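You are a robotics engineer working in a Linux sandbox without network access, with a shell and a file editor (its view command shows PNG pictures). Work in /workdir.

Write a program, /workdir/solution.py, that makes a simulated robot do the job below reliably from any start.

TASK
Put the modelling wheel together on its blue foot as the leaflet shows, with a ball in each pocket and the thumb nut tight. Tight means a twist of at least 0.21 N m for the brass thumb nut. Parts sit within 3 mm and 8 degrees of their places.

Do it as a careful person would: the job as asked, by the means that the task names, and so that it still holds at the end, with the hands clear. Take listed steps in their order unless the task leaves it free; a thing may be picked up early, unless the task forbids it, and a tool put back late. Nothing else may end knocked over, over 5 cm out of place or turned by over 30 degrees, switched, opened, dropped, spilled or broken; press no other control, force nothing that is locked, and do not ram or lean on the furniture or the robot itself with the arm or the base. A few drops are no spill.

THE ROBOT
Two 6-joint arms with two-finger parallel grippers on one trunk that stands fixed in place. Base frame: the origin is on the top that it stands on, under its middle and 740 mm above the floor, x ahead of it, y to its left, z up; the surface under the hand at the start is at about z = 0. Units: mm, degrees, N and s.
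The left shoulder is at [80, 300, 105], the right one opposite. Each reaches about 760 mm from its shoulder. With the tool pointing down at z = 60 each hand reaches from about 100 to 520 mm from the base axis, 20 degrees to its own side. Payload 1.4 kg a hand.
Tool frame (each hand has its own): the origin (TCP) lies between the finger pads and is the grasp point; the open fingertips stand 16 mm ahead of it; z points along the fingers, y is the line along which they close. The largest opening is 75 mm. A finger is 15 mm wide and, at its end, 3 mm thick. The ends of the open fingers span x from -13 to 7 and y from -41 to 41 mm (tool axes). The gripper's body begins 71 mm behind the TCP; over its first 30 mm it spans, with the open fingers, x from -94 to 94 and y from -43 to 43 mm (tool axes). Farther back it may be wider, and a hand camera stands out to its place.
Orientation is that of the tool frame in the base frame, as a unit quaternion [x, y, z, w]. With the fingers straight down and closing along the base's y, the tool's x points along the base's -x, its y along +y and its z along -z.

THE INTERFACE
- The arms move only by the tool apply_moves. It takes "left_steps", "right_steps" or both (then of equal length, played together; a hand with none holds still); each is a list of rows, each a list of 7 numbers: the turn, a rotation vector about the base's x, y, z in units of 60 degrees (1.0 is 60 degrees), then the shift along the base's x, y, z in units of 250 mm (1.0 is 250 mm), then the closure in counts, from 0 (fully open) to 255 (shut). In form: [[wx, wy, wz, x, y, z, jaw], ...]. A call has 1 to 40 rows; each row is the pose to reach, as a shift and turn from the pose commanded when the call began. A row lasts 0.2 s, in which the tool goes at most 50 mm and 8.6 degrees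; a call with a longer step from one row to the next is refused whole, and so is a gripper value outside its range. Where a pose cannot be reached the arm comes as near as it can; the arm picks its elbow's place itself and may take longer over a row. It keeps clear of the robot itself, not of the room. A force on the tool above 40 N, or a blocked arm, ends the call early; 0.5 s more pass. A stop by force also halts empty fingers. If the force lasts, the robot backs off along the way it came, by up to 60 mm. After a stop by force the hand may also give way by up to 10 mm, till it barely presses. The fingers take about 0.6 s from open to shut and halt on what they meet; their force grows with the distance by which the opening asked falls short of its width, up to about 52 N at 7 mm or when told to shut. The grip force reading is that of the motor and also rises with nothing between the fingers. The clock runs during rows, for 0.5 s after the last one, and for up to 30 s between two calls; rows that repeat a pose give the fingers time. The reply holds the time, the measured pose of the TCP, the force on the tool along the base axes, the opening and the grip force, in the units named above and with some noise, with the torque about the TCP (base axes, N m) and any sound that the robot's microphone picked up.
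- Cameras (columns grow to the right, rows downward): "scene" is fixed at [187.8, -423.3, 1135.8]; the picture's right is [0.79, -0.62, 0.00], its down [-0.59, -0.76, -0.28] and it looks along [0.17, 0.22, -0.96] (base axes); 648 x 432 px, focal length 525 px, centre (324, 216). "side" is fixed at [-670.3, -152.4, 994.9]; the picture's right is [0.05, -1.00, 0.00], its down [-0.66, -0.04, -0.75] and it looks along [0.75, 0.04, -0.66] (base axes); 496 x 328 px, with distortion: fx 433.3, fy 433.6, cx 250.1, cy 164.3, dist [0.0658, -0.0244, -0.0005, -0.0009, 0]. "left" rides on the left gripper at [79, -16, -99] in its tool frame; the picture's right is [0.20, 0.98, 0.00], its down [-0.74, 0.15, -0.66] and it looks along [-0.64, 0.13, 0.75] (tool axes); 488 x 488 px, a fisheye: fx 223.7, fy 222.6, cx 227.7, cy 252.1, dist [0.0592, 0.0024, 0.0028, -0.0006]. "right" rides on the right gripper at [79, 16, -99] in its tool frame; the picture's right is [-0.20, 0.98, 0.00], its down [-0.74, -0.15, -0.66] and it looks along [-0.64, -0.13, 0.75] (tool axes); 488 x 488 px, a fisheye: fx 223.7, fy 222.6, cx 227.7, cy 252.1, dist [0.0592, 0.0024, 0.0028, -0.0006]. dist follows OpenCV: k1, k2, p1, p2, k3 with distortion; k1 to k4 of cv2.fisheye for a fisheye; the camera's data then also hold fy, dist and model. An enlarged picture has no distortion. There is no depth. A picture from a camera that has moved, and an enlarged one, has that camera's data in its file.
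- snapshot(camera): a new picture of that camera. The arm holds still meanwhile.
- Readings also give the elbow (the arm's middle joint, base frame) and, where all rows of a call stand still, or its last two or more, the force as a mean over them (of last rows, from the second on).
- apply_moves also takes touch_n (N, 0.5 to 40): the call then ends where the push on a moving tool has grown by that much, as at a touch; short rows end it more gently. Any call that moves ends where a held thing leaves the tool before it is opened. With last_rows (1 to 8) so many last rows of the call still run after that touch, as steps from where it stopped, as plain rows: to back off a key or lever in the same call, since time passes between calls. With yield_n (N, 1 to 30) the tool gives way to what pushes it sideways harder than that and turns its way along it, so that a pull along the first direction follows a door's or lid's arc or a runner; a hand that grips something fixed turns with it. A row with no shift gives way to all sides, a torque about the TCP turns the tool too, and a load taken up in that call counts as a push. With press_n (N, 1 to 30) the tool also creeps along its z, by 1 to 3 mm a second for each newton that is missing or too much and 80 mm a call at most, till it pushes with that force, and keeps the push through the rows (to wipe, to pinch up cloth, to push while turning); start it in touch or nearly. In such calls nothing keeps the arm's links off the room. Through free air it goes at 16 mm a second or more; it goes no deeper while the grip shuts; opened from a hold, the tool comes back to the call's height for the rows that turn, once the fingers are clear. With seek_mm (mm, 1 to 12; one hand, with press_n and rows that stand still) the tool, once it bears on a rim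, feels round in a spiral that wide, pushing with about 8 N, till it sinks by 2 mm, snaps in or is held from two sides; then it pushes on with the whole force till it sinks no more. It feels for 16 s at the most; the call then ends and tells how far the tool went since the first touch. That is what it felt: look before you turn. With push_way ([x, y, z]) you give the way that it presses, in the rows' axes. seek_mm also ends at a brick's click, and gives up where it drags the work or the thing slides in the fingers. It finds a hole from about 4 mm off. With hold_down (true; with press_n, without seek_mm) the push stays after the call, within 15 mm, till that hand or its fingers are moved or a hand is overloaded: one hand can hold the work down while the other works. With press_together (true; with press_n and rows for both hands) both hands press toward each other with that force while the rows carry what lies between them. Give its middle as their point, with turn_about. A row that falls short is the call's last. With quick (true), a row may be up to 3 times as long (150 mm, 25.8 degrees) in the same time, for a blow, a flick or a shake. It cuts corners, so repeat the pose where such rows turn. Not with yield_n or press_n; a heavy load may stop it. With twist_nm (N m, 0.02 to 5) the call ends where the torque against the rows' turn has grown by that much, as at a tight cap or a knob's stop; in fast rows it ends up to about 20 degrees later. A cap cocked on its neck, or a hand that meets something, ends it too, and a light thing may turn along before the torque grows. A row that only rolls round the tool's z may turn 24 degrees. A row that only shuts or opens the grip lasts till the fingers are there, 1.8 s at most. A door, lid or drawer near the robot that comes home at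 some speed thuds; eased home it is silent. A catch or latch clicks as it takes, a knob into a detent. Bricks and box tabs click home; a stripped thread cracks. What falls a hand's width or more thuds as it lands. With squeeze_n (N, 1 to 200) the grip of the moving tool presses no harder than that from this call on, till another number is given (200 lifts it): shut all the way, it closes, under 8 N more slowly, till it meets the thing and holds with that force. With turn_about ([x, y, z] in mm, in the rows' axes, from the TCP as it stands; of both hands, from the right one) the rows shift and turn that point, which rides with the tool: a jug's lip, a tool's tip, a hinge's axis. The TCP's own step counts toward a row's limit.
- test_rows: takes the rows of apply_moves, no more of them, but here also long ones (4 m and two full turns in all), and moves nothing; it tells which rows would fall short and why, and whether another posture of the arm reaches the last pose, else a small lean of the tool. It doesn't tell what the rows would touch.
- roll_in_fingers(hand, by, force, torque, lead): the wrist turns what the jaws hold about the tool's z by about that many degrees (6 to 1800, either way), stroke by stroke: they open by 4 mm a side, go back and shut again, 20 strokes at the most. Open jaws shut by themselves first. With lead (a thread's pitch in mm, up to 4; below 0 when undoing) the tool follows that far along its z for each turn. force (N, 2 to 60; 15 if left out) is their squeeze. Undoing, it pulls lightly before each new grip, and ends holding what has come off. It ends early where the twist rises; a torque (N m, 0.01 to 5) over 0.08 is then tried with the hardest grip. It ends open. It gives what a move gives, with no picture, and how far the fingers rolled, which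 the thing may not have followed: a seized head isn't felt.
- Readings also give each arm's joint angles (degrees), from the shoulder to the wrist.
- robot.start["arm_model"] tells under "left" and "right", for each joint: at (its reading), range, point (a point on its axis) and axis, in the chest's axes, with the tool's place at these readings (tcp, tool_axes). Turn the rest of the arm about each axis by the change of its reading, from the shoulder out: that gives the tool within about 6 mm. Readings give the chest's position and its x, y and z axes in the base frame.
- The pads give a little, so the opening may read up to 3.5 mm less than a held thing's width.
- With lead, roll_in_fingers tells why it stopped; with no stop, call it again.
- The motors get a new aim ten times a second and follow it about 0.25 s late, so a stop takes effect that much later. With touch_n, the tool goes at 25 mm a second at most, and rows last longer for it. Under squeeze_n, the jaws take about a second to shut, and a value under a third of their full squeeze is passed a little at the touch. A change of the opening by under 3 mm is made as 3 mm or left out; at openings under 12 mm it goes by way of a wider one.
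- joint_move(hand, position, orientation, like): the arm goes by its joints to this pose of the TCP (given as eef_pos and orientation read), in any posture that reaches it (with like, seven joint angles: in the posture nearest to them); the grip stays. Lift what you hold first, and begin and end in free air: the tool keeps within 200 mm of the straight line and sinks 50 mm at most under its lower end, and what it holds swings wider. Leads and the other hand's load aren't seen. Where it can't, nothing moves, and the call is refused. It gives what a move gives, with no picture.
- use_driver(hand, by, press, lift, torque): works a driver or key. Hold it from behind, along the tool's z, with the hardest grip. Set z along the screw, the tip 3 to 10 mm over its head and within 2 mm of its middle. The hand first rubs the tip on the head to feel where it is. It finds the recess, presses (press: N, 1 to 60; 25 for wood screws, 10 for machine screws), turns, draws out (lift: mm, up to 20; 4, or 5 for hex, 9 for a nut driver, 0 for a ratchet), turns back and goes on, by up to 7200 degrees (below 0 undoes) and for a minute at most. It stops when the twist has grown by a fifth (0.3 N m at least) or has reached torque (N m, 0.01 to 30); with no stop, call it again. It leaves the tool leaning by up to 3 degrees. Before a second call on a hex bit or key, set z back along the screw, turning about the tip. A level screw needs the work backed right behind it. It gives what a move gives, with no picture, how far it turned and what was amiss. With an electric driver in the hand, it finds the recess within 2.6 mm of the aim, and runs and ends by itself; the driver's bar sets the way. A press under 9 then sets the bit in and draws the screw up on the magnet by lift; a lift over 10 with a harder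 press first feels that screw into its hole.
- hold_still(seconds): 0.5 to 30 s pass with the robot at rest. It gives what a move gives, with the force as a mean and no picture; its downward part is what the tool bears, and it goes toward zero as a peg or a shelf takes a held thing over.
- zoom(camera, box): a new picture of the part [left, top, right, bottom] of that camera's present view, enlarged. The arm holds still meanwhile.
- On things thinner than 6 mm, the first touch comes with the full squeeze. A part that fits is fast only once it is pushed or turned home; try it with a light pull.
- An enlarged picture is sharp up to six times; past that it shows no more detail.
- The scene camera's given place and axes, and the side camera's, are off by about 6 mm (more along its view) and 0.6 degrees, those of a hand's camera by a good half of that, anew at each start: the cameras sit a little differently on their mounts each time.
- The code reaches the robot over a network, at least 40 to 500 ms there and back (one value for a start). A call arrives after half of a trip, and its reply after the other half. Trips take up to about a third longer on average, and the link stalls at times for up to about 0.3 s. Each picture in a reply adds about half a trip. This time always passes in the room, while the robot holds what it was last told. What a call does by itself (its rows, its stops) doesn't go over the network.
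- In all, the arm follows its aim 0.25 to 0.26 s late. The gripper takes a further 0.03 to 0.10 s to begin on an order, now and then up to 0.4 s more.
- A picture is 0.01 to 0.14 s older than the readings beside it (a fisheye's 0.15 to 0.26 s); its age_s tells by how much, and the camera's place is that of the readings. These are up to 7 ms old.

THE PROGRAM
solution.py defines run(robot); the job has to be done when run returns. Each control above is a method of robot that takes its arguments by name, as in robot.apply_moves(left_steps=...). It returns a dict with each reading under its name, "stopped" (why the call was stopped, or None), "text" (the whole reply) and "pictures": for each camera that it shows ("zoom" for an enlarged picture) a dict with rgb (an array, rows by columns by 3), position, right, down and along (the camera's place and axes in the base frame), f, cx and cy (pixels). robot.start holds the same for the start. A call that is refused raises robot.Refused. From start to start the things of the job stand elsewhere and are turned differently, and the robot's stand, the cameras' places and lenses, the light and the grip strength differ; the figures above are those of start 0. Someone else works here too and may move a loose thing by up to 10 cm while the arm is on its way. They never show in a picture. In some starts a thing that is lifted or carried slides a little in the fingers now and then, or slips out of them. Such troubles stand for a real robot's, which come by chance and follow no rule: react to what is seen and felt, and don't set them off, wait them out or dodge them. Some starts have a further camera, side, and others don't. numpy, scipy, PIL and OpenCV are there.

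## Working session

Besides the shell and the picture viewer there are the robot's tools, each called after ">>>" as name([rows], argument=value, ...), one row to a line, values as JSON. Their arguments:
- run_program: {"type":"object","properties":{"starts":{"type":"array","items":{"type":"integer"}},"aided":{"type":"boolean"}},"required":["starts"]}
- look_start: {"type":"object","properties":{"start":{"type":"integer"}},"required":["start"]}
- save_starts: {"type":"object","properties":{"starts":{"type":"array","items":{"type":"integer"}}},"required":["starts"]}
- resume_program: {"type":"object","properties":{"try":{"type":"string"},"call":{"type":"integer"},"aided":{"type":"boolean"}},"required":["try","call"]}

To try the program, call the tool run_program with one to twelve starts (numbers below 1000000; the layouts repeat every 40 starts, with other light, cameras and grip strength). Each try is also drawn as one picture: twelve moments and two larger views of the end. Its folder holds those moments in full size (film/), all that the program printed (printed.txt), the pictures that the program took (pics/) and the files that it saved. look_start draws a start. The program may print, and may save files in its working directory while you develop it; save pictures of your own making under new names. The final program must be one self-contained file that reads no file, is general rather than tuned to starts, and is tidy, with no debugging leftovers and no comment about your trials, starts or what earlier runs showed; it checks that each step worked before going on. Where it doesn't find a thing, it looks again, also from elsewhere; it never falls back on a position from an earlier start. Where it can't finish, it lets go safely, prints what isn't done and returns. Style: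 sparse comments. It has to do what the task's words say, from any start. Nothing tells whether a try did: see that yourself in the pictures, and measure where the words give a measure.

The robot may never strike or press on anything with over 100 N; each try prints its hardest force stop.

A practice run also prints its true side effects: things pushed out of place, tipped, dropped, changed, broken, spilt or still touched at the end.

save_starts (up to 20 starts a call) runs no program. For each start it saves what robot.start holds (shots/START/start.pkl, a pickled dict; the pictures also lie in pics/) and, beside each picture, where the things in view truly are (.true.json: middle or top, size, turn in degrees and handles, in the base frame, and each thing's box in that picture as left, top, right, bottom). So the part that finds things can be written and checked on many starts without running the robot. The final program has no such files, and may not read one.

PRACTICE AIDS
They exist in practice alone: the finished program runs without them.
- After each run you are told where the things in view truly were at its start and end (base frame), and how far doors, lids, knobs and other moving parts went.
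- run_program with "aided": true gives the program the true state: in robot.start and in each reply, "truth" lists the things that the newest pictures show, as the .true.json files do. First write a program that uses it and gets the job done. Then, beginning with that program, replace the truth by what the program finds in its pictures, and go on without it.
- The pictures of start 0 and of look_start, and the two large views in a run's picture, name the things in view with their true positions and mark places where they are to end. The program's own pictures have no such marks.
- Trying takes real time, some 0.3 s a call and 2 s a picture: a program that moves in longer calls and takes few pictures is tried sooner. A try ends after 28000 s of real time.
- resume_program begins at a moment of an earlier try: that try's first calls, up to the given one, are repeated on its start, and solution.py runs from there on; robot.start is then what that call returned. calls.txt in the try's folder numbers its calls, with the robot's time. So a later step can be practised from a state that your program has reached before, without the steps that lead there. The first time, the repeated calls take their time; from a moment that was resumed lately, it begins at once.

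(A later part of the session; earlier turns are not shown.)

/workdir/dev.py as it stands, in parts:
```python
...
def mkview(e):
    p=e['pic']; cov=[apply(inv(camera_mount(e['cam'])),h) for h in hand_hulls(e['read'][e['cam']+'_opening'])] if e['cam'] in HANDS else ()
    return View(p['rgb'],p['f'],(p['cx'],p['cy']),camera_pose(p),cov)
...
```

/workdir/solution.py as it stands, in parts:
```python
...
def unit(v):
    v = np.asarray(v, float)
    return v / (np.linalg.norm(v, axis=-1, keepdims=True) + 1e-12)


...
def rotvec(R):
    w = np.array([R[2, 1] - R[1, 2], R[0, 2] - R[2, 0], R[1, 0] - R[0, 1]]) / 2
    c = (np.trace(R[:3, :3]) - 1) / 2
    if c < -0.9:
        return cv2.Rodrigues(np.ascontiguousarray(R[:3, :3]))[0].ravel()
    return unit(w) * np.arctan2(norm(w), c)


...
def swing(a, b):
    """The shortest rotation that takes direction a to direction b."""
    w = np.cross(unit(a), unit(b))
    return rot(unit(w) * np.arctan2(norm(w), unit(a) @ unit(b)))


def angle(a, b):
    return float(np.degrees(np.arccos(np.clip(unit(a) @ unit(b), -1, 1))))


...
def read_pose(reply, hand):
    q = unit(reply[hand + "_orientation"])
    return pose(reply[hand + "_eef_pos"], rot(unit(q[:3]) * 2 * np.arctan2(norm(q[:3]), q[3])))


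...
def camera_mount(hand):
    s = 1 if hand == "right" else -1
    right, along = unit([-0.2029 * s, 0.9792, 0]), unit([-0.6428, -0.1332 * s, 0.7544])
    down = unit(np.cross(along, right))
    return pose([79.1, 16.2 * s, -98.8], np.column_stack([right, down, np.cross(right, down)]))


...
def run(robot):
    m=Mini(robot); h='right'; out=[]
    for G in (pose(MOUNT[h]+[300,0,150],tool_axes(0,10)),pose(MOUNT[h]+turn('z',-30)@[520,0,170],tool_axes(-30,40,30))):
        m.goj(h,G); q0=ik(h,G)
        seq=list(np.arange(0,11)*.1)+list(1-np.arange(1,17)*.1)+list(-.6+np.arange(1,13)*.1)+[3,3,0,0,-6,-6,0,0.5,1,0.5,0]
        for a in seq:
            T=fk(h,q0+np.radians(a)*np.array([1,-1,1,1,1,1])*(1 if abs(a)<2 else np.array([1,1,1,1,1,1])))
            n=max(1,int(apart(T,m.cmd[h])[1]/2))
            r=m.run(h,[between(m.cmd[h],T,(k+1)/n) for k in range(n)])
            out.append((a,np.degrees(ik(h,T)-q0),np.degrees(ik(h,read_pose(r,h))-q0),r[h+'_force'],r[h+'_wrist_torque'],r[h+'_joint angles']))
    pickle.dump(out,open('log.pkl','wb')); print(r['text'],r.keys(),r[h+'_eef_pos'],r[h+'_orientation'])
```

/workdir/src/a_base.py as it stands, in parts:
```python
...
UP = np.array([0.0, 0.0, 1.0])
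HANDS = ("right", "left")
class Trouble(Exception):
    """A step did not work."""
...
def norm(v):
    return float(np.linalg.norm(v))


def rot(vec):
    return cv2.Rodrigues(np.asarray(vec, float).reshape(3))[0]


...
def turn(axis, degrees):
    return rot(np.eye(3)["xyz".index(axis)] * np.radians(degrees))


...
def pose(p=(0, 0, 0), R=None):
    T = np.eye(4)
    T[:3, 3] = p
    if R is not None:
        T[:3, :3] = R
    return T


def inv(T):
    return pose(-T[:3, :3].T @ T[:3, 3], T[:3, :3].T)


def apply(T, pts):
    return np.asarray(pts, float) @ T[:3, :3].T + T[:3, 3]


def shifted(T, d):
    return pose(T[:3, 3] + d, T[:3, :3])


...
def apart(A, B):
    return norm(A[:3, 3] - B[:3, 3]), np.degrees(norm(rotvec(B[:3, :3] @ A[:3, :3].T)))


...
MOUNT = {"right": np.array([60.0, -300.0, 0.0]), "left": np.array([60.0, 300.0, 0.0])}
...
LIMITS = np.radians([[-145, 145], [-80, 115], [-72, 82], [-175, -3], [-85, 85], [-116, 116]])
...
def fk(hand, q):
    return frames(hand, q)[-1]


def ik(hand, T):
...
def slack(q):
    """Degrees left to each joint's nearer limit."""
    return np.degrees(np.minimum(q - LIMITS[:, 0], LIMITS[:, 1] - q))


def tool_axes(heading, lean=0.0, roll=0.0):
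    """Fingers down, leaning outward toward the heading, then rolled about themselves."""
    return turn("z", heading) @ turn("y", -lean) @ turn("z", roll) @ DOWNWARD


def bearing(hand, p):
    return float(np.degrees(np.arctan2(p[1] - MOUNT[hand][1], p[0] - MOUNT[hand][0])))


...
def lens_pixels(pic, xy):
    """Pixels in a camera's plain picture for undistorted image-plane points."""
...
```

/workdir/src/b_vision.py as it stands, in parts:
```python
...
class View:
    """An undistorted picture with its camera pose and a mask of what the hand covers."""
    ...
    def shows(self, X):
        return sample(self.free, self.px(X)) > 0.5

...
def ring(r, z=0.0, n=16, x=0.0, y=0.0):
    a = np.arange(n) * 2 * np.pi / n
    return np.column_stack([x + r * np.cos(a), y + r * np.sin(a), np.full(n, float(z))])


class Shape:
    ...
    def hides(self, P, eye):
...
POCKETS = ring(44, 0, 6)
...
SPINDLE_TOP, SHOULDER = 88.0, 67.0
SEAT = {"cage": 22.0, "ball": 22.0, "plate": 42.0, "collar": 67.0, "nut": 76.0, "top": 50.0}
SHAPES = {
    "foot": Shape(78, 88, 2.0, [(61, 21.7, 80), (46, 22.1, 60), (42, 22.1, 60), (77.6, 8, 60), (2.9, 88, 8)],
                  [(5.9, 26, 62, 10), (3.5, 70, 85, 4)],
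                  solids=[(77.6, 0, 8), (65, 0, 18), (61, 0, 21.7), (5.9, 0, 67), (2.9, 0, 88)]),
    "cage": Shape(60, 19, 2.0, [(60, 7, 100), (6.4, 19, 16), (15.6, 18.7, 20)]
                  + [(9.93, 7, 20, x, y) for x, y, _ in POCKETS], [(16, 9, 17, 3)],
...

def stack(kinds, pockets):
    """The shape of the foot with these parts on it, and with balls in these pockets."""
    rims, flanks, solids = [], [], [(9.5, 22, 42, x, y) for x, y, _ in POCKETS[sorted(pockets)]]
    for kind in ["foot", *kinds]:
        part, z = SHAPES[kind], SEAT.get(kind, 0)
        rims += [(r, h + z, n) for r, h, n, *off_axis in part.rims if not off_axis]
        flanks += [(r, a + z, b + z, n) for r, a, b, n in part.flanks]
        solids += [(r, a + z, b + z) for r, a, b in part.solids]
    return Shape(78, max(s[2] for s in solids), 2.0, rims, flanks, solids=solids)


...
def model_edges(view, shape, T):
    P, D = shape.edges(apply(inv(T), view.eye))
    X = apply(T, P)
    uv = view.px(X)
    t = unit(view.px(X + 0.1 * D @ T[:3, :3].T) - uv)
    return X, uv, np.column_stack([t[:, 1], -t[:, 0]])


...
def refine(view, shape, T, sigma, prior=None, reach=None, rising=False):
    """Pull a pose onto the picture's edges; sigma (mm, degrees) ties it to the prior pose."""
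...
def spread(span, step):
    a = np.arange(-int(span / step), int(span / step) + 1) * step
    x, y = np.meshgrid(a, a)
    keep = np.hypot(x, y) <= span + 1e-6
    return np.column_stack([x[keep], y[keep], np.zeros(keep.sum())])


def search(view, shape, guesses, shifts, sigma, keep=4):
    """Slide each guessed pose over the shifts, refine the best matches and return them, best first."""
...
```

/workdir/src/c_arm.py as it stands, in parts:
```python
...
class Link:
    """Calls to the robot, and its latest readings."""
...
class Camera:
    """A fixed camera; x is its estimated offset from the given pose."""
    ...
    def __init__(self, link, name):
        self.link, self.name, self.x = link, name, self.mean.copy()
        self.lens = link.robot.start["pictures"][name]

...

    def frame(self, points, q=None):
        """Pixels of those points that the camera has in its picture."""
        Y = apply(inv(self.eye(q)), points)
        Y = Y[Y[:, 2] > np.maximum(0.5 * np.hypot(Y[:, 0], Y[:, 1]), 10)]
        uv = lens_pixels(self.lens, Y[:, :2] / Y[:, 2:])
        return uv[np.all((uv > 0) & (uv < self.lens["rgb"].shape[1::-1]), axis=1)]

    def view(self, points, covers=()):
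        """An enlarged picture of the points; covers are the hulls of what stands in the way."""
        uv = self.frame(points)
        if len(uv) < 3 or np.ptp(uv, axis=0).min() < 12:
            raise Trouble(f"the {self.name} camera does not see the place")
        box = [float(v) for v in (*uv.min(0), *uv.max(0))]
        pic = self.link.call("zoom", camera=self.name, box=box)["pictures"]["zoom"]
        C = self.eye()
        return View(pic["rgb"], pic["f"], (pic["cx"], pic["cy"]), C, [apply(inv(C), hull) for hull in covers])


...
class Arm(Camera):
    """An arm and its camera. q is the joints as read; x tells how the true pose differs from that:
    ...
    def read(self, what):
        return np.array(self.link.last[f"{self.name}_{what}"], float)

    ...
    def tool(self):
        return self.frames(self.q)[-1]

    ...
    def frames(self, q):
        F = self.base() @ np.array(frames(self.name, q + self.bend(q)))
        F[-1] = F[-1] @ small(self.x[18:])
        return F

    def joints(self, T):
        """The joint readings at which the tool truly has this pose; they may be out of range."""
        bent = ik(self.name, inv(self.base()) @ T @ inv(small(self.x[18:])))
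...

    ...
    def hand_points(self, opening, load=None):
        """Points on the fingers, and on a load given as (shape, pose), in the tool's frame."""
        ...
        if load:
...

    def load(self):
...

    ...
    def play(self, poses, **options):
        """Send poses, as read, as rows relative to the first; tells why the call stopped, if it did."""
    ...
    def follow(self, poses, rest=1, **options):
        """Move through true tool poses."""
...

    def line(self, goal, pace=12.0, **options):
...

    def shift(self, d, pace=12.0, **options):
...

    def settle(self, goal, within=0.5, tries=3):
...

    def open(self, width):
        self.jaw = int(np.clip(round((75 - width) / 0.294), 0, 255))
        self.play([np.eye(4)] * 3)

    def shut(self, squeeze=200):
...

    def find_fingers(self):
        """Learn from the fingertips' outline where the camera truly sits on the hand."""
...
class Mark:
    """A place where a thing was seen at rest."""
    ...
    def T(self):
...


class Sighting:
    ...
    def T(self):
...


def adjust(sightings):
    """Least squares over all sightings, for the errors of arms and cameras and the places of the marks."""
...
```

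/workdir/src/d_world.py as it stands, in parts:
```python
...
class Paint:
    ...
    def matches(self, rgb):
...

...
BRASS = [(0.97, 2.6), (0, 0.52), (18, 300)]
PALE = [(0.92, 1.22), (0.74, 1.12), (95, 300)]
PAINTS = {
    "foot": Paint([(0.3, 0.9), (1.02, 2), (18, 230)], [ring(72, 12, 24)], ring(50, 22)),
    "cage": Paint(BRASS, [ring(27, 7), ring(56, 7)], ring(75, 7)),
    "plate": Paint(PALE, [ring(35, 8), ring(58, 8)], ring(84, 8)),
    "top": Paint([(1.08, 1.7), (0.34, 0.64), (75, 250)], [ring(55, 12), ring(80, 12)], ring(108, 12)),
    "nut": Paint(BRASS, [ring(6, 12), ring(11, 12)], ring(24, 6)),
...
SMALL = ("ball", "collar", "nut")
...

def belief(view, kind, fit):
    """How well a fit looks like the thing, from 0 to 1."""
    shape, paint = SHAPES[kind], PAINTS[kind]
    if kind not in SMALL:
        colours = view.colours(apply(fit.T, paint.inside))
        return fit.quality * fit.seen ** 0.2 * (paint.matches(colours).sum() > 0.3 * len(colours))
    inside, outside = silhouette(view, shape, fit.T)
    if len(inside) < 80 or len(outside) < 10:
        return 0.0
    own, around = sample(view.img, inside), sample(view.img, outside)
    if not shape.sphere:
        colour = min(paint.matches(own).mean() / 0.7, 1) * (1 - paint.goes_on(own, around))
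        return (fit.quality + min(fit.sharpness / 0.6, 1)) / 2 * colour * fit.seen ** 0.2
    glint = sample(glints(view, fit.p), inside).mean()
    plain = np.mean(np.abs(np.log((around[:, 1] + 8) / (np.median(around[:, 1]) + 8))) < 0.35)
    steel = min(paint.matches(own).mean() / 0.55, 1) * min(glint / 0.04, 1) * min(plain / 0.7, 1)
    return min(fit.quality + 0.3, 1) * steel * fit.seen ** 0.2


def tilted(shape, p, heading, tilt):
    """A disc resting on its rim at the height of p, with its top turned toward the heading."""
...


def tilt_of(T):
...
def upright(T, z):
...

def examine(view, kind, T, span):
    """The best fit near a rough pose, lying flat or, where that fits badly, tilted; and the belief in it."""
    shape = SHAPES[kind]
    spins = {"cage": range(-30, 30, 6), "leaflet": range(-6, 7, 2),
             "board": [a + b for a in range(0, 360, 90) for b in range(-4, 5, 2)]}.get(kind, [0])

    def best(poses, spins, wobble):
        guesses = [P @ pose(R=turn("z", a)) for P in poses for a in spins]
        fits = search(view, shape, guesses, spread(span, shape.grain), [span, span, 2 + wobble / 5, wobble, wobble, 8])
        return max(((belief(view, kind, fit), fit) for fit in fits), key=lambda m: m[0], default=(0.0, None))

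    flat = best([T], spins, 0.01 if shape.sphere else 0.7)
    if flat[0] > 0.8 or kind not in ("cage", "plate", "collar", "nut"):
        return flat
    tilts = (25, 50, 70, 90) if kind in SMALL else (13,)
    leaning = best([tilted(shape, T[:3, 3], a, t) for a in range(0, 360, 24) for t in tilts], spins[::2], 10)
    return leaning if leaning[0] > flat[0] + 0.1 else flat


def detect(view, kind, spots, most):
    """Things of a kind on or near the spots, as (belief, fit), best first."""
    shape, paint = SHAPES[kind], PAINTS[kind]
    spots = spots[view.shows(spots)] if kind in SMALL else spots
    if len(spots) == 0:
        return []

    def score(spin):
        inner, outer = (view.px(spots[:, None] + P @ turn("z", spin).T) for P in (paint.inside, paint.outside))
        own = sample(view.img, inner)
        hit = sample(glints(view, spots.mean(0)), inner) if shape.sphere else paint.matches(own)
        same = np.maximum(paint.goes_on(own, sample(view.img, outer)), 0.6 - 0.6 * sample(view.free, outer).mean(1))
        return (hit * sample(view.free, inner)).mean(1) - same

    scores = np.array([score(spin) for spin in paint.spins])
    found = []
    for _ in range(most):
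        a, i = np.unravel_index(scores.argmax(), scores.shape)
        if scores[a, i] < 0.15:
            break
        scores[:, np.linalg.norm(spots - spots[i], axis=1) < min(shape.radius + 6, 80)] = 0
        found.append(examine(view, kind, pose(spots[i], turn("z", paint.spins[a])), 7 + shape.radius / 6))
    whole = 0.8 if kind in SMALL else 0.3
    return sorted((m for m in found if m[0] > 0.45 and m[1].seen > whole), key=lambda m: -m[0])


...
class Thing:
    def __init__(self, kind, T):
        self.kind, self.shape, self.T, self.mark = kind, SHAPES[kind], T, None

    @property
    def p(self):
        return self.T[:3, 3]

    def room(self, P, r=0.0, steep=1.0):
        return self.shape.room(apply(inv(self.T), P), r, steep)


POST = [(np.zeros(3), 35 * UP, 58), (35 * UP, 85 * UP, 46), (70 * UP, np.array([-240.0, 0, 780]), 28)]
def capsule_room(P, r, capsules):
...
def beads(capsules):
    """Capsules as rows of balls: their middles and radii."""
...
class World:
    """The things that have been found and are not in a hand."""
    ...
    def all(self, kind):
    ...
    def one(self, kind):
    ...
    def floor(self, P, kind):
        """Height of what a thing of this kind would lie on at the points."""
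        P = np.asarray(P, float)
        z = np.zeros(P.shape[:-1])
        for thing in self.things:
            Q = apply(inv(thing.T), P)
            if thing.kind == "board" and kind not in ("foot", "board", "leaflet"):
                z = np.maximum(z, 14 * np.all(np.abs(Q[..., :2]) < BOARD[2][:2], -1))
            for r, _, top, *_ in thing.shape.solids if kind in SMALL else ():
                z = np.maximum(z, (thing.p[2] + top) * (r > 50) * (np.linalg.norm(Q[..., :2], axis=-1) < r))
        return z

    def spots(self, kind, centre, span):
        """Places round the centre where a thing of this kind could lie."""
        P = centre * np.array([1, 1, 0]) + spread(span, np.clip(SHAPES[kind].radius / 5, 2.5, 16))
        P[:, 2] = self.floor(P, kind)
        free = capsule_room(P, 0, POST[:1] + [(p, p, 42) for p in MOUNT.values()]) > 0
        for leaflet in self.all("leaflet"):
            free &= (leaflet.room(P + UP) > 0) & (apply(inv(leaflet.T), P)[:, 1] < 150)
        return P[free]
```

```bash
cd /workdir && python - <<'E'
s=open('src/d_world.py').read()
s=s.replace("PALE = [(0.92, 1.22)","PALE = [(0.85, 1.22)")
a=s.index('def belief('); b=s.index('    inside, outside = silhouette')
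s=s[:a]+'''def belief(view, thing, fit):
    """How well a fit looks like the thing, from 0 to 1."""
    shape, paint = thing.shape, PAINTS[thing.kind]
    if thing.kind not in SMALL:
        hidden = shape.hides(paint.inside, apply(inv(fit.T), view.eye))
        colours = view.colours(apply(fit.T, paint.inside[~hidden]))
        return fit.quality * min(fit.seen / 0.12, 1) * (paint.matches(colours).sum() >= 0.3 * len(colours))
'''+s[b:]
s=s.replace("colour * fit.seen ** 0.2","colour").replace("steel * fit.seen ** 0.2","steel")
a=s.index('def examine('); b=s.index('def detect(')
s=s[:a]+'''def examine(view, thing, floors, span):
    """Belief in, and fit of, a thing near its rough pose: lying flat or, where that fits badly, tilted."""
    shape = thing.shape
    spins = {"cage": range(-30, 30, 6), "leaflet": range(-6, 7, 2),
             "board": [a + b for a in range(0, 360, 90) for b in range(-4, 5, 2)]}.get(thing.kind, [0])

    def best(poses, wobble):
        guesses = [T @ pose(R=turn("z", a)) for T in poses for a in spins]
        sigma = [span, span, 2 + wobble / 5, wobble, wobble, 8]
        fits = search(view, shape, guesses, spread(span, shape.grain), sigma, 4 if wobble < 1 else 8)
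        return max(((belief(view, thing, fit), fit) for fit in fits), key=lambda m: m[0] * m[1].seen ** 0.2,
                   default=(0.0, None))

    flat = best([upright(thing.T, z) for z in floors], 0.01 if shape.sphere else 0.7)
    if flat[0] > 0.85 or thing.kind not in ("cage", "plate", "collar", "nut"):
        return flat
    tilts = (25, 50, 70, 90) if thing.kind in SMALL else (13,)
    p = np.r_[thing.middle[:2], min(floors)]
    leaning = best([tilted(shape, p, a, t) for a in range(0, 360, 24) for t in tilts], 10)
    return leaning if leaning[0] > flat[0] + 0.06 else flat


'''+s[b:]
s=s.replace('''        found.append(examine(view, kind, pose(spots[i], turn("z", paint.spins[a])), 7 + shape.radius / 6))''','''        guess = Thing(kind, pose(spots[i], turn("z", paint.spins[a])))
        found.append(examine(view, guess, [spots[i, 2]], 7 + shape.radius / 6))''')
s=s.replace('''    def room(self, P, r=0.0, steep=1.0):
        return self.shape''','''    @property
    def middle(self):
        return apply(self.T, UP * self.shape.height / 2)

    def room(self, P, r=0.0, steep=1.0):
        return self.shape''')
s=s.replace("np.abs(Q[..., :2]) < BOARD[2][:2]","np.abs(Q[..., :2]) - 3 < BOARD[2][:2]").replace("[:, 1] < 150","[:, 1] < 80")
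open('src/d_world.py','w').write(s)
s=open('src/c_arm.py').read()
a=s.index('    def frame(self'); b=s.index('    def view(self')
s=s[:a]+'''    def frame(self, points, q=None):
        """The points' pixels in the camera's plain picture, and which of them lie within it."""
        Y = apply(inv(self.eye(q)), points)
        uv = lens_pixels(self.lens, Y[:, :2] / np.maximum(Y[:, 2:], 1))
        ahead = Y[:, 2] > np.maximum(0.5 * np.hypot(Y[:, 0], Y[:, 1]), 10)
        return uv, ahead & np.all((uv > 0) & (uv < self.lens["rgb"].shape[1::-1]), axis=1)

    def would_show(self, points, covers, q=None):
        C = self.eye(q)
        blank = View(np.zeros((500, 500, 1), np.uint8), 120, (250, 250), C, [apply(inv(C), hull) for hull in covers])
        return blank.shows(points) & self.frame(points, q)[1]

'''+s[b:]
s=s.replace('''        uv = self.frame(points)
''','''        uv, inside = self.frame(points)
        uv = uv[inside]
''')
s=s.replace('''    def open(self, width):
        self.jaw = int(np.clip(round((75 - width) / 0.294), 0, 255))
        self.play([np.eye(4)] * 3)
''','''    def set_jaw(self, width):
        self.jaw = int(np.clip(round((75 - width) / 0.294), 0, 255))

    def open(self, width):
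        self.set_jaw(width)
        self.play([np.eye(4)] * 3)
''')
open('src/c_arm.py','w').write(s)
E
cat > src/e_rig.py <<'E'


# ---------------------------------------------------------------- moving and looking

CLEAR = 16.0
BENCH = np.array([330.0, -40.0, 0.0])


def folded(arm, heading, reach=200, lean=8):
    """Joints of an arm that is drawn in, above everything on the table."""
    return ik(arm.name, pose(MOUNT[arm.name] + turn("z", heading) @ [reach, 0, 150 + lean], tool_axes(heading, lean)))


def within_limits(q):
    return np.clip(q, LIMITS[:, 0] + 0.02, LIMITS[:, 1] - 0.02)


def capsule_hull(a, b, r):
    ball = np.vstack([ring(1.05, 0, 8), ring(0.75, 0.75, 8), ring(0.75, -0.75, 8)]) * (r + 8)
    return np.vstack([a + ball, b + ball])


def mileage(arm, qs, mm_per_degree):
    tools = [fk(arm.name, q) for q in qs]
    steps = [apart(A, B) for A, B in zip(tools, tools[1:])]
    return np.cumsum([0] + [max(mm, degrees * mm_per_degree, 1e-3) for mm, degrees in steps])


def along(qs, at, where):
    return np.column_stack([np.interp(where, at, joint) for joint in np.transpose(qs)])


class Rig:
    """Both arms and all cameras, moving and looking among the things of the world."""

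    def __init__(self, robot):
        self.link, self.world, self.sightings = Link(robot), World(), []
        self.arms = [Arm(self.link, hand) for hand in HANDS]
        self.cameras = [Camera(self.link, name) for name in ("scene", "side") if name in robot.start["pictures"]]
        self.known_arms, self.mirages, self.random = [], [], np.random.default_rng(0)

    def other(self, arm):
        return self.arms[arm is self.arms[0]]

    def room(self, arm, qs, opening, load=None, steep=1.0):
        """Room left in each posture (rows) to each obstacle (columns)."""
        hand, other, P, own = arm.hand_points(opening, load), self.other(arm), [], []
        for q in qs:
            F = arm.frames(q)
            capsules = arm.capsules(F)
            middles, radii = beads(capsules[2:])
            P.append(np.vstack([middles, apply(F[-1], hand)]))
            r = np.r_[radii, np.zeros(len(hand))]
            own.append(capsule_room(P[-1][18:], r[18:], capsules[:2]).min() - 5)
        P = np.array(P)
        gaps = [steep * (P[..., 2] - r), capsule_room(P, r, POST) - 3,
                capsule_room(P[:, ::3], r[::3], other.capsules(other.frames(other.q))) - 15]
        gaps += [thing.room(P, r, steep) - 5 * (thing.kind == "leaflet") for thing in self.world.things]
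        if self.world.wall:
            gaps.append(self.world.wall[1] - P @ self.world.wall[0] - r)
        return np.column_stack([own] + [gap.min(1) for gap in gaps])

    def detours(self, arm, start, goal):
        ends = [arm.frames(q)[-1] for q in (start, goal)]

        def raised(T, z):
            return within_limits(arm.joints(shifted(T, UP * max(z - T[2, 3], 0))))

        yield []
        top = max(T[2, 3] for T in ends)
        for z in (top, top + 25, top + 55, 175):
            yield [raised(T, z) for T in ends]
        high = [raised(T, 150) for T in ends]
        drawn = [np.r_[q[0], folded(arm, 0)[1:5], q[5]] for q in (start, goal)]
        for vias in (drawn[:1], drawn[1:], drawn):
            yield vias
            yield [high[0], *vias, high[1]]
        for _ in range(40):
            first, second = (within_limits(q + self.random.normal(0, [0.2, 0.25, 0.2, 0.2, 0.1, 0.5])) for q in high)
            yield [first, second]
            yield [first, *drawn, second]

    def route(self, arm, goal):
        """Joint postures from here to the goal that keep clear, or near the ends no less clear than these."""
        start, opening = arm.q, max(arm.opening, 75 - 0.294 * arm.jaw)
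        first, last = self.room(arm, [start, goal], opening, arm.load()) - 2
        least, best = 8.0, None
        for vias in self.detours(arm, start, goal):
            corners = [start, *vias, goal]
            at = mileage(arm, corners, 2)
            s = np.linspace(0, at[-1], 3 + int(at[-1] / 12))
            path = along(corners, at, s)
            needed = np.minimum(CLEAR, np.minimum(first + 0.12 * s[:, None], last + 0.12 * s[::-1, None]))
            lack = np.max(needed - self.room(arm, path, opening, arm.load()))
            if lack <= 0:
                return path
            if lack < least:
                least, best = lack, path
        if best is None:
            raise Trouble(f"no free way for the {arm.name} arm")
        return best

    def go(self, arm, goal):
        path = self.route(arm, goal)
        pace = 26 if arm.held else 36
        at = mileage(arm, path, pace / 7)
        n = int(at[-1] / pace) + 4
        speed = np.minimum(np.minimum(np.arange(1, n + 1), np.arange(n, 0, -1)), 3)
        qs = along(path, at, np.r_[0, np.cumsum(speed), speed.sum()] * at[-1] / speed.sum())
        stopped = arm.play([fk(arm.name, q) for q in qs])
        if stopped or apart(fk(arm.name, arm.q), fk(arm.name, goal))[0] > 15:
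            raise Trouble(f"the {arm.name} arm did not arrive: {stopped}")

    def covers(self, camera, but=None, q=None):
        """Hulls of what can hide things from a camera."""
        capsules, hulls = list(POST), []
        for arm in self.arms:
            if arm is camera:
                hulls += arm.covers(arm.frames(arm.q if q is None else q)[-1], arm.held is not but)
            else:
                hulls += arm.covers(arm.tool)
                capsules += arm.capsules(arm.frames(arm.q))
        if camera in self.cameras:
            hulls += [capsule_hull(*capsule) for capsule in capsules]
        return hulls

    def park(self, arm, avoid=()):
        """Draw an arm in and turn it away from the bench, to where it hides least from the scene camera."""
        eye, bench = self.cameras[0].eye()[:3, 3], BENCH + spread(340, 40)
        rays = bench + np.linspace(0, 0.6, 16)[:, None, None] * (eye - bench)

        def cost(heading):
            q = folded(arm, heading)
            hidden = np.mean(capsule_room(rays, 10, arm.capsules(arm.frames(q))).min(0) < 0)
            tight = max(CLEAR - self.room(arm, [q], 75).min(), 0)
            return hidden + tight - min(abs(heading - bearing(arm.name, BENCH)), 110) / 600

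        free = [h for h in range(-120, 121, 20) if all(abs(h - used) > 30 for used in avoid)]
        q = folded(arm, min(free, key=cost))
        if np.abs(q - arm.q).max() > 0.1:
            self.go(arm, q)

    def note(self, camera, view, thing, fit, floors):
        """Take a fit into the calibration; gives the thing's pose as this picture has it."""
        floor = min(floors, key=lambda z: abs(z - fit.p[2]))
        flat = tilt_of(fit.T) < 4 and abs(fit.p[2] - floor) < 5 or thing.kind in ("foot", "board", "leaflet")
        depth = 1.5 if thing.shape.sphere else 0.3
        fresh = Mark(upright(fit.T, floor), [99, 99, depth, 0.15, 0.15, 30]) if flat else Mark(fit.T, [99] * 6)
        sighting = Sighting(camera, view, fit, thing.shape.radius, thing.mark if flat and thing.mark else fresh)
        self.sightings.append(sighting)
        adjust(self.sightings)
        if apart(sighting.T, sighting.mark.T)[0] > (8 if camera in self.cameras else 4):
            sighting.mark = fresh
            adjust(self.sightings)
        thing.mark = sighting.mark
        for known in [thing, *self.world.things]:
            known.T = known.mark.T if known.mark else known.T
        view.C = camera.eye()
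        if not flat:
            thing.mark = None
            return sighting.T
        wobble = 0.01 if thing.shape.sphere else 0.25
        return refine(view, thing.shape, sighting.T, [9, 9, depth + 0.5, wobble, wobble, 8],
                      upright(sighting.T, floor), 1.0).T

    def look(self, camera, thing, span=12):
        """Measure a thing anew; None if it is not where it was."""
        view = camera.view(np.vstack(thing.shape.hulls(thing.T, span + 10)), self.covers(camera))
        floors = np.unique(self.world.floor(thing.middle + spread(20, 10), thing.kind).round())
        sure, fit = examine(view, thing, floors, span)
        return self.note(camera, view, thing, fit, floors) if sure > 0.6 else None

    def sees(self, arm, q, thing):
        """The share of a thing's edges that the hand's camera would see in this posture."""
        edges = apply(thing.T, thing.shape.edges(apply(inv(thing.T), arm.eye(q)[:3, 3]))[0])
        return arm.would_show(edges, self.covers(arm, q=q), q).mean()

    def get_to_know(self, arm):
        """Calibrate an arm by looking at the wheel's foot from postures that differ widely."""
        if arm in self.known_arms:
            return
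        foot, postures = self.world.one("foot"), []
        toward = bearing(arm.name, foot.p)
        for _ in range(300):
            heading, reach, z, spin, pitch = self.random.uniform([-40, 190, 135, -90, -5], [40, 400, 190, 90, 35])
            p = MOUNT[arm.name] + turn("z", toward + heading) @ [reach, 0, z]
            q = ik(arm.name, pose(p, tool_axes(toward + heading + spin, pitch)))
            if (slack(q).min() > 3 and arm.frame(foot.p + ring(115), q)[1].all() and self.sees(arm, q, foot) > 0.85
                    and self.room(arm, [q], 75).min() > 28):
                postures.append(q)
        arm.set_jaw(46)
        visited, fingers, seen = [], False, 0
        while postures and seen < 5 and len(visited) < 12:
            postures.sort(key=lambda q: min((norm((q - v) * [2, 2, 2, 2, 2, 1]) for v in visited),
                                            default=-norm(q[4:])))
            visited.append(postures.pop())
            self.go(arm, visited[-1])
            fingers = fingers or arm.find_fingers()
            view = arm.view(np.vstack(foot.shape.hulls(foot.T, 25 if seen else 55)), self.covers(arm))
            doubt = 1.5 if seen else 3.5
            guesses = [pose(foot.p + UP * z, rot(w)) for z in (-3 * doubt, 0, 3 * doubt)
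                       for w in np.radians(spread(2 * doubt, doubt))]
            fits = search(view, foot.shape, guesses, spread(18 * doubt, 2.5), [60, 60, 20, 5, 5, 5], 6)
            if fits and belief(view, foot, fits[0]) > 0.7:
                self.note(arm, view, foot, fits[0], [0])
                seen += 1
        if seen < 3 or not fingers:
            raise Trouble(f"the {arm.name} arm could not be calibrated")
        self.known_arms.append(arm)

    def sweep(self, camera, wanted, centre, span):
        """Search a region with one camera; wanted tells how many things of each kind should be known."""
        world = self.world
        for group, width in (([k for k in wanted if k not in SMALL], 900), ([k for k in wanted if k in SMALL], 185)):
            kinds = [kind for kind in group if len(world.all(kind)) < wanted[kind]]
            todo = centre * np.array([1, 1, 0]) + spread(span, 30)
            todo = todo[camera.would_show(todo, self.covers(camera)) & world.open_table(todo)]
            found = []
            while kinds and len(todo) > 2:
                first = todo[np.linalg.norm(todo - centre, axis=1).argmin()]
                aim = todo[np.linalg.norm(todo - first, axis=1) < width].mean(0)
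                others = [hull for thing in world.things if thing.kind != "board" and width < 900
                          for hull in thing.shape.hulls(thing.T, 3) if camera.frame(hull)[1].any()]
                view = camera.view(aim + spread(width, width / 12), self.covers(camera) + others)
                done = view.shows(todo[:, None] + ring(30, 0, 4)).all(1)
                todo = todo[~done & (np.linalg.norm(todo - aim, axis=1) > width - 35)]
                for kind in kinds:
                    for sure, fit in detect(view, kind, world.spots(kind, centre, span), 10 if kind == "ball" else 6):
                        refuted = sum(k == kind and norm(p - fit.p) < 20 for k, p in self.mirages)
                        found.append((sure - 0.12 * refuted, kind, view, fit))
            for sure, kind, view, fit in sorted(found, key=lambda m: -m[0]):
                thing = Thing(kind, fit.T)
                crowded = any(t.kind != "board" and t.room(thing.middle) < 5 for t in world.things)
                if sure > 0.69 and not crowded and len(world.all(kind)) < wanted[kind]:
                    self.note(camera, view, thing, fit, [float(world.floor(thing.middle, kind))])
                    world.things.append(thing)
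        return all(len(world.all(kind)) >= count for kind, count in wanted.items())

    def find(self, wanted, centre, span):
        """Search until the wanted things are known: with the fixed cameras, then with the arms placed otherwise."""
        if self.sweep(self.cameras[0], wanted, centre, span):
            return True
        for camera in self.cameras[1:]:
            for thing in self.world.things:
                if thing.kind not in SMALL and camera.would_show(thing.p + ring(60), self.covers(camera)).all():
                    self.look(camera, thing, 35)
            if self.sweep(camera, wanted, centre, span):
                return True
        for offset in (0, -50, 50):
            for arm in sorted(self.arms, key=lambda arm: norm(centre - MOUNT[arm.name])):
                q = folded(arm, np.clip(bearing(arm.name, centre) + offset, -130, 130), 230, 20)
                if self.room(arm, [q], 75).min() < CLEAR or not self.world.wall:
                    continue
                if self.world.one("foot"):
                    self.get_to_know(arm)
                arm.set_jaw(75)
                self.go(arm, q)
                if any(self.sweep(camera, wanted, centre, span) for camera in (self.cameras[0], arm)):
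                    return True
                self.park(arm)
        return False

    def find_wall(self, starts):
        """The leaflet stands with its back to the wall, which lies beyond where the arms have been."""
        leaflet = self.world.one("leaflet")
        normal = leaflet.T[:3, 1]
        bodies = [beads(arm.capsules(arm.frames(q))) for arm, q in zip(self.arms, starts)]
        self.world.wall = normal, max(leaflet.p @ normal + 100, *(np.max(P @ normal + r) + 5 for P, r in bodies))
E
python - <<'E'
s=open('/workdir/src/d_world.py').read()
a=s.index('    def spots(self')
s=s[:a]+'''    def open_table(self, P):
        free = capsule_room(P, 0, POST[:1] + [(p, p, 42) for p in MOUNT.values()]) > 0
        for leaflet in self.all("leaflet"):
            free &= (leaflet.room(P + UP) > 0) & (apply(inv(leaflet.T), P)[:, 1] < 80)
        return free

    def spots(self, kind, centre, span):
        """Places round the centre where a thing of this kind could lie."""
        P = centre * np.array([1, 1, 0]) + spread(span, np.clip(SHAPES[kind].radius / 5, 2.5, 16))
        P[:, 2] = self.floor(P, kind)
        return P[self.open_table(P)]
'''
open('/workdir/src/d_world.py','w').write(s)
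E
```

```text
(no output)
```

```bash
cd /workdir && cat > src/f_plan.py <<'E'


# ---------------------------------------------------------------- choosing grasps

# width across the grip, and heights on the part that the fingertips stay above
GRIPS = {"cage": (32, [7]), "ball": (20, [0]), "plate": (40, [8.5]), "collar": (28, [0]), "nut": (30.6, [0.5]),
         "top": (26.6, [58, 72])}
PAD = np.array([1.0, 0.0, 11.0])
PITCHES = (0, 8, 16, 24, 32, 38, 44, 52, 60, 66, 72, 84, 96, 108, 120, 132)
SPINS = range(0, 360, 15)
HOVER = 50.0


def grasp(kind, floor, spin, pitch):
    """The tool's pose in a part's frame, with the pads across its diameter."""
    R = tool_axes(spin, pitch)
    height = 10 if kind == "ball" else floor + 2.2 + 5 * abs(R[2, 2]) + 5.8 * abs(R[2, 0])
    return pose(height * UP - R @ PAD, R)


def lean_of(T):
    return angle(T[:3, 2], -UP)


def strain(q):
    """How awkward a posture is."""
    spare = slack(q)
    return np.inf if spare.min() < 1 else 3 * np.sum(np.maximum(1 - spare / 14, 0) ** 2) + q[4] ** 2 + q[5] ** 2 / 6


def settings(shape, grip, p, tilts=(0,)):
    """Tool poses, with their tilts, that rest a held part on p; it may be tilted about the line of the grip."""
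    hinge = grip[1, :3]
    for tilt in tilts:
        a = np.radians(tilt)
        level = swing(hinge, hinge * [1, 1, 0]) if shape.sphere else np.eye(3)
        rise = shape.radius if shape.sphere else shape.radius * abs(np.sin(a)) + shape.height / 2 * np.cos(a)
        for spin in SPINS:
            R = turn("z", spin) @ level @ rot(hinge * a)
            yield pose(p + UP * rise - R[:, 2] * shape.height / 2, R) @ inv(grip), tilt


def carried(T, old, new):
    """T moved along with an axis that goes from the old pose to the new."""
    return pose(new[:3, 3], swing(old[:3, 2], new[:3, 2])) @ pose(-old[:3, 3]) @ T


class Choice:
    def __init__(self, cost=np.inf, arm=None, T=None, opening=None, style=None):
        self.cost, self.arm, self.T, self.opening, self.style = cost, arm, T, opening, style

    def __bool__(self):
        return bool(self.cost < np.inf)

    def __lt__(self, other):
        return self.cost < other.cost


class Planner(Rig):
    """Chooses how to take a part so that it can be put on the wheel, or else put down within better reach."""

    def __init__(self, robot):
        super().__init__(robot)
        self.pockets, self.filled = POCKETS, [False] * 6

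    @property
    def wheel(self):
        return self.world.one("foot")

    @property
    def main(self):
        return min(self.arms, key=lambda arm: norm(MOUNT[arm.name] - self.wheel.p))

    def cheapest(self, choices, rise, later=lambda choice: 0):
        """The best of some tool poses, each of which is approached from rise mm above."""
        ranked, best = [], Choice()
        for choice in choices:
            if lean_of(choice.T) < 76:
                qs = [choice.arm.joints(shifted(choice.T, h * UP)) for h in (0, rise)]
                choice.cost += max(strain(q) for q in qs) + ((lean_of(choice.T) - 6) / 30) ** 2
                ranked.append((choice, qs))
        for choice, qs in sorted(ranked, key=lambda pair: pair[0]):
            if not choice < best:
                break
            room = self.room(choice.arm, [*qs, 0.7 * qs[0] + 0.3 * qs[1]], choice.opening, steep=4).min(0)
            choice.cost += 8 * np.sum(np.maximum(1 - room / 8, 0) ** 2) if room.min() > 0.5 else np.inf
            if choice < best:
                choice.cost += later(choice)
                best = min(best, choice)
        return best

    def onto_wheel(self, arm, kind, grip):
        shape, opening, seat = SHAPES[kind], GRIPS[kind][0] + 8, self.wheel.p + UP * SEAT[kind]
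        if kind == "ball":
            away = unit(self.wheel.p - MOUNT[self.main.name]) / 44
            return min(self.cheapest([Choice(1 - self.pockets[i] @ away, arm, T, opening, i) for T, _ in
                                      settings(shape, grip, seat + self.pockets[i] + 5 * UP, range(-45, 46, 15))], 40)
                       for i in range(6) if not self.filled[i])
        if arm is not self.main:
            return Choice()
        return self.cheapest([Choice(0, arm, T, opening) for T, _ in settings(shape, grip, seat)],
                             SPINDLE_TOP + 10 - SEAT[kind])

    def free_spots(self, kind, near):
        """Bare places within easy reach of the main arm, the best first."""
        mount, radius = MOUNT[self.main.name], SHAPES[kind].radius
        P = mount + spread(430, 20)
        reach = np.linalg.norm(P - mount, axis=1)
        inward = (P - mount) @ self.world.wall[0] - radius
        room = np.min([capsule_room(P, 0, POST)] + [thing.room(P + UP * 4) for thing in self.world.things], 0) - radius
        cost = (np.linalg.norm(P - near, axis=1) + 2 * np.abs(reach - 300) + 8 * np.maximum(45 - room, 0)
                + 0.5 * np.linalg.norm(P - self.wheel.p, axis=1))
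        cost[(room < 15) | (inward < 40) | (reach < 170 + radius / 2) | ~self.world.open_table(P)] = np.inf
        spots = []
        while cost.min() < np.inf and len(spots) < 8:
            spots.append(P[cost.argmin()])
            cost[np.linalg.norm(P - spots[-1], axis=1) < 70] = np.inf
        return spots

    def onto_table(self, arm, kind, grip, near):
        tilts = {"ball": range(-45, 46, 15)}.get(kind, range(-54, 55, 18) if kind in SMALL else (0,))
        for p in self.free_spots(kind, near):
            choice = self.cheapest([Choice((kind != "ball") * (tilt / 24) ** 2, arm, T, GRIPS[kind][0] + 10, p)
                                    for T, tilt in settings(SHAPES[kind], grip, p, tilts)], 35)
            if choice:
                return choice
        return Choice()

    def plan(self, thing):
        kind, (width, floors), known = thing.kind, GRIPS[thing.kind], {}

        def later(choice):
            arm, (floor, pitch) = choice.arm, (0, 0) if kind == "ball" else choice.style
            if (arm, floor, pitch) not in known:
                grip = inv(grasp(kind, floor, 0, pitch))
                cost = self.onto_wheel(arm, kind, grip).cost + (pitch / 30) ** 2
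                known[arm, floor, pitch] = cost if cost < 5 else min(
                    cost, 4 + self.onto_table(arm, kind, grip, thing.p).cost)
            return known[arm, floor, pitch]

        choices = [Choice(2.5 * (arm is not self.main) + (floor - floors[0]) / 30, arm,
                          thing.T @ grasp(kind, floor, spin, pitch), width + spare, (floor, pitch))
                   for arm in self.arms if norm(MOUNT[arm.name] - thing.p) < 800 for floor in floors
                   for spin in SPINS for pitch in {*PITCHES, *np.negative(PITCHES)} for spare in (16, 9)]
        return self.cheapest(choices, HOVER, later)
E
cat > src/g_job.py <<'E'


# ---------------------------------------------------------------- the job

class Job(Planner):
    def __init__(self, robot):
        super().__init__(robot)
        self.fitted = []

    def survey(self):
        starts = [arm.q for arm in self.arms]
        for arm in self.arms:
            self.go(arm, folded(arm, np.degrees(arm.q[0])))
        if not self.find({"leaflet": 1}, BENCH, 620):
            raise Trouble("the leaflet was not found")
        self.find_wall(starts)
        for arm in self.arms:
            self.park(arm)
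        self.find(dict.fromkeys(["board", "foot", "plate", "top", "cage"], 1), BENCH + [70, -130, 0], 680)
        self.find({"nut": 1, "collar": 1, "ball": 6}, self.world.one("board").p, 440)

    def use(self, arm):
        self.park(self.other(arm))
        self.get_to_know(arm)

    def check(self, stopped):
        if stopped:
            raise Trouble(stopped)

    def take(self, thing):
        for _ in range(4):
            plan, planned = self.plan(thing), thing.T
            if not plan:
                raise Trouble(f"there is no way to take the {thing.kind}")
            arm = plan.arm
            self.use(arm)
            arm.set_jaw(plan.opening)
            self.go(arm, within_limits(arm.joints(shifted(carried(plan.T, planned, thing.T), HOVER * UP))))
            seen = self.look(arm, thing, 16)
            if seen is None:
                raise Trouble(f"the {thing.kind} is gone")
            if norm(seen[:3, 3] - planned[:3, 3]) < 8 and angle(seen[:3, 2], planned[:3, 2]) < 8:
                break
        rise = UP * (9 + max(hull[:, 2].max() for hull in thing.shape.hulls(planned)) - apply(plan.T, PAD)[2])
        self.check(arm.line(shifted(carried(plan.T, planned, seen), rise)))
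        seen = self.look(arm, thing, 6)
        if seen is None:
            raise Trouble(f"the {thing.kind} is gone")
        T = carried(plan.T, planned, seen)
        arm.settle(shifted(T, rise), 1.2)
        self.check(arm.line(T, 5, touch_n=10))
        arm.settle(T, 0.8)
        arm.shut()
        if abs(arm.opening + 1 - GRIPS[thing.kind][0]) > 4:
            raise Trouble(f"the {thing.kind} was missed")
        self.world.things.remove(thing)
        arm.held, arm.grip = thing, inv(T) @ seen
        self.check(arm.shift(30 * UP, 8))
        self.check_grip(arm)
        return arm

    def check_grip(self, arm):
        thing, T = arm.held, arm.tool @ arm.grip
        view = arm.view(np.vstack(thing.shape.hulls(T, 14)), self.covers(arm, thing))
        wobble = 0.01 if thing.shape.sphere else 4
        fits = search(view, thing.shape, [T], spread(8, thing.shape.grain), [3, 3, 3, wobble, wobble, 5])
        arm.grip = inv(arm.tool) @ fits[0].T
        return view, fits[0]

    def lookout(self, arm, T):
        """The posture nearest a pose from which the hand's camera sees enough of the wheel."""
        for d in sorted(spread(170, 24), key=norm):
            q = within_limits(arm.joints(shifted(T, d + UP * min(norm(d), 8))))
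            if self.sees(arm, q, self.wheel) > 0.1 and self.room(arm, [q], arm.opening, arm.load()).min() > 6:
                return q
        raise Trouble("the wheel cannot be seen past the load")

    def over_wheel(self, arm):
        kind = arm.held.kind
        plan = self.onto_wheel(arm, kind, arm.grip)
        part = inv(pose(self.wheel.p)) @ plan.T @ arm.grip
        self.go(arm, self.lookout(arm, shifted(plan.T, UP * (SPINDLE_TOP + 12 - SEAT[kind]))))
        wheel = self.look(arm, self.wheel)
        self.check_grip(arm)

        def at(z):
            return carried(shifted(part, UP * (z - SEAT[kind])), pose(), wheel) @ inv(arm.grip)

        self.check(arm.line(at(SPINDLE_TOP + 12)))
        self.check(arm.line(at(SPINDLE_TOP + 4), 4))
        if self.sees(arm, arm.q, self.wheel) > 0.07:
            again = self.look(arm, self.wheel, 6)
            wheel = wheel if again is None else again
        arm.settle(at(SPINDLE_TOP + 2.5))
        return at

    def wiggle(self, arm, width):
        T, a = arm.tool, np.linspace(0, 7 * np.pi, 32)
        r = np.linspace(0.8, width, 32)
        path = np.column_stack([r * np.cos(a), r * np.sin(a), np.full(32, -1.0)])
        self.check(arm.follow([shifted(T, d) for d in path] + [T]))

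    def lower(self, arm, at, heights):
        for z in heights:
            for width in (2.5, 3.5, 4.5, None):
                arm.line(at(z), 3, touch_n=7)
                LOG('lower', z, arm.tool[:3, 3] - at(z)[:3, 3])
                if arm.tool[2, 3] < at(z)[2, 3] + 2:
                    break
                if width is None:
                    raise Trouble("it does not slide on")
                self.wiggle(arm, width)

    def let_go(self, arm, rise):
        arm.open(GRIPS[arm.held.kind][0] + 8)
        arm.held = None
        self.check(arm.shift(rise * UP))

    def slide_on(self, arm):
        kind = arm.held.kind
        at = self.over_wheel(arm)
        self.lower(arm, at, [z for z in (83, 70, 62) if z > SEAT[kind] + 5] + [SEAT[kind] + 3, SEAT[kind] - 0.5])
        self.let_go(arm, 50)
        self.fitted.append(kind)
        self.restack()
        self.look(arm, self.wheel)

    def restack(self):
        self.wheel.shape = stack(self.fitted, self.pockets[self.filled])
        self.wheel.T, self.wheel.mark = pose(self.wheel.p), None

    def look_at_cage(self, arm):
        cage = Thing("cage", pose(self.wheel.p + UP * SEAT["cage"], swing(POCKETS[0], self.pockets[0] * [1, 1, 0])))
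        view = arm.view(np.vstack(cage.shape.hulls(cage.T, 20)), self.covers(arm))
        sure, fit = examine(view, cage, [SEAT["cage"]], 12)
        T = self.note(arm, view, cage, fit, [SEAT["cage"]])
        self.pockets = apply(cage.T, POCKETS) - cage.p
        return apply(T, POCKETS)

    def drop_ball(self, arm):
        plan = self.onto_wheel(arm, "ball", arm.grip)
        self.go(arm, arm.joints(shifted(plan.T, 25 * UP)))
        pocket = self.look_at_cage(arm)[plan.style]
        self.check_grip(arm)
        T = shifted(plan.T, pocket + 14 * UP - apply(plan.T @ arm.grip, 10 * UP))
        self.check(arm.line(shifted(T, 6 * UP), 6))
        arm.settle(shifted(T, 5 * UP), 1.0)
        arm.settle(T, 1.0, 1)
        self.let_go(arm, 30)
        self.filled[plan.style] = True
        self.restack()
        self.look_at_cage(arm)

    def set_down(self, arm):
        thing = arm.held
        plan = self.onto_table(arm, thing.kind, arm.grip, thing.p)
        self.go(arm, arm.joints(shifted(plan.T, 25 * UP)))
        self.check(arm.line(shifted(plan.T, 5 * UP), 6, touch_n=7))
        arm.line(shifted(plan.T, -0.5 * UP), 2, touch_n=5)
        self.let_go(arm, 45)
        thing.T, thing.mark = pose(plan.style), None
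        self.world.things.append(thing)

    def fetch(self, kind):
        while True:
            thing = min(self.world.all(kind), key=lambda t: norm(t.p - self.wheel.p))
            arm = self.take(thing)
            direct = self.onto_wheel(arm, kind, arm.grip)
            if direct and (kind == 'ball' or direct.cost + (lean_of(direct.T) / 30) ** 2 < 6):
                return arm
            self.set_down(arm)
E
sed -i 's/for x, y, _ in POCKETS\[sorted(pockets)\]/for x, y, _ in balls/; s/def stack(kinds, pockets)/def stack(kinds, balls)/; s/and with balls in these pockets/and with balls at these places/' src/b_vision.py
cat > exp/debug.py <<'E'


# ---- dev instrumentation
import pickle, time, traceback
np.set_printoptions(precision=1, suppress=True, linewidth=220)
_log = open('log.txt', 'w'); _n = [0, 0]; _t0 = time.time()
def LOG(*a):
    print(f'[{_n[0]}]', *[round(float(x), 2) if isinstance(x, (float, np.floating)) else x for x in a], file=_log, flush=True)
def _wrap(cls, name):
    def deco(f):
        old = getattr(cls, name); setattr(cls, name, lambda *a, **k: f(old, *a, **k))
    return deco
def SHOW(view, shape, T, tag):
    im = (255 * (view.rgb / 255.) ** .7 * (.75 + .25 * view.free[..., None])).astype(np.uint8)
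    for u in model_edges(view, shape, T)[1]: cv2.circle(im, tuple(int(round(a)) for a in np.clip(u, -999, 9999)), 1, (255, 0, 255), -1)
    cv2.putText(im, f'{_n[0]} {tag}', (4, 40), 0, .7, (0, 255, 0), 2); _n[1] += 1
    cv2.imwrite(f'v{_n[0]:04d}_{_n[1]:03d}_{tag.split()[0]}.jpg', im[..., ::-1])
@_wrap(Link, 'call')
def _(old, self, name, **k):
    _n[0] += 1; r = old(self, name, **k)
    if name != 'zoom':
        h = k.get('hand') or ('left' if 'left_steps' in k else 'right'); rows = np.array(k.get(h + '_steps', [[0] * 7]))
        extra = [l for l in r['text'].split('\n') if not l.startswith(('clock', 'left_', 'right_', 'chest', 'right joints', 'left joints'))]
        LOG('   .', h[0], len(rows), rows[-1, 3:6] * 250, int(rows[-1, 6]), {a: b for a, b in k.items() if 'steps' not in a} or '', 'p', np.array(r[h + '_eef_pos']), 'F', np.array(r[h + '_force']), 'tz', r[h + '_wrist_torque'][2], 'w', r[h + '_opening'], 't', r['clock'], extra or '')
    return r
@_wrap(Rig, 'note')
def _(old, self, cam, view, thing, fit, floors):
    SHOW(view, thing.shape, fit.T, f'{thing.kind} {cam.name} {fit.quality:.2f}'); before = thing.p
    T = old(self, cam, view, thing, fit, floors)
    LOG('note', cam.name, thing.kind, 'q', fit.quality, 'seen', fit.seen, 'shift', fit.p - before, 'tilt', tilt_of(fit.T), 'mark', thing.p, 'local', T[:3, 3] - thing.p, tilt_of(T))
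    return T
@_wrap(Rig, 'get_to_know')
def _(old, self, arm):
    new = arm not in self.known_arms; old(self, arm)
    if new: LOG('calib', arm.name, arm.x[:3], np.degrees(arm.x[3:18]), arm.x[18:21], np.degrees(arm.x[21:]), 'mount', arm.mount[:3, 3] - camera_mount(arm.name)[:3, 3])
@_wrap(Planner, 'plan')
def _(old, self, thing):
    t = time.process_time(); c = old(self, thing)
    LOG('PLAN', thing.kind, thing.p, *((c.arm.name, c.cost, c.style, c.opening, np.degrees(c.arm.joints(c.T))) if c else ['none']), 'cpu', time.process_time() - t)
    return c
@_wrap(Job, 'check_grip')
def _(old, self, arm):
    g = arm.grip; view, fit = r = old(self, arm)
    SHOW(view, arm.held.shape, fit.T, f'held {arm.held.kind} {fit.quality:.2f}')
    LOG('grip', arm.held.kind, 'q', fit.quality, 'seen', fit.seen, 'b', belief(view, arm.held, fit), 'd', arm.grip[:3, 3] - g[:3, 3], np.degrees(rotvec(arm.grip[:3, :3] @ g[:3, :3].T)))
    return r
@_wrap(Trouble, '__init__')
def _(old, self, *a):
    LOG('TROUBLE', *a); old(self, *a)
E
cat > exp/e5.py <<'E'
def run(robot):
    job = Job(robot)
    try:
        job.survey()
        job.use(job.main)
        job.slide_on(job.fetch("cage"))
        job.look_at_cage(job.main)
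        for _ in range(6):
            job.drop_ball(job.fetch("ball"))
        job.slide_on(job.fetch("plate"))
        job.slide_on(job.fetch("collar"))
        arm = job.fetch("nut")
        at = job.over_wheel(arm)
        LOG('STATE', repr((arm.x.tolist(), arm.mount.tolist(), arm.grip.tolist(), at(76).tolist(), job.wheel.p.tolist())))
    except Exception:
        LOG(traceback.format_exc()); print(traceback.format_exc()[-700:])
    print('real', time.time() - _t0, 'cpu', time.process_time())
E
cat src/*.py exp/debug.py exp/e5.py > solution.py; cd tmp && python -c "exec(open('../solution.py').read())"
```

```text
(no output)
```

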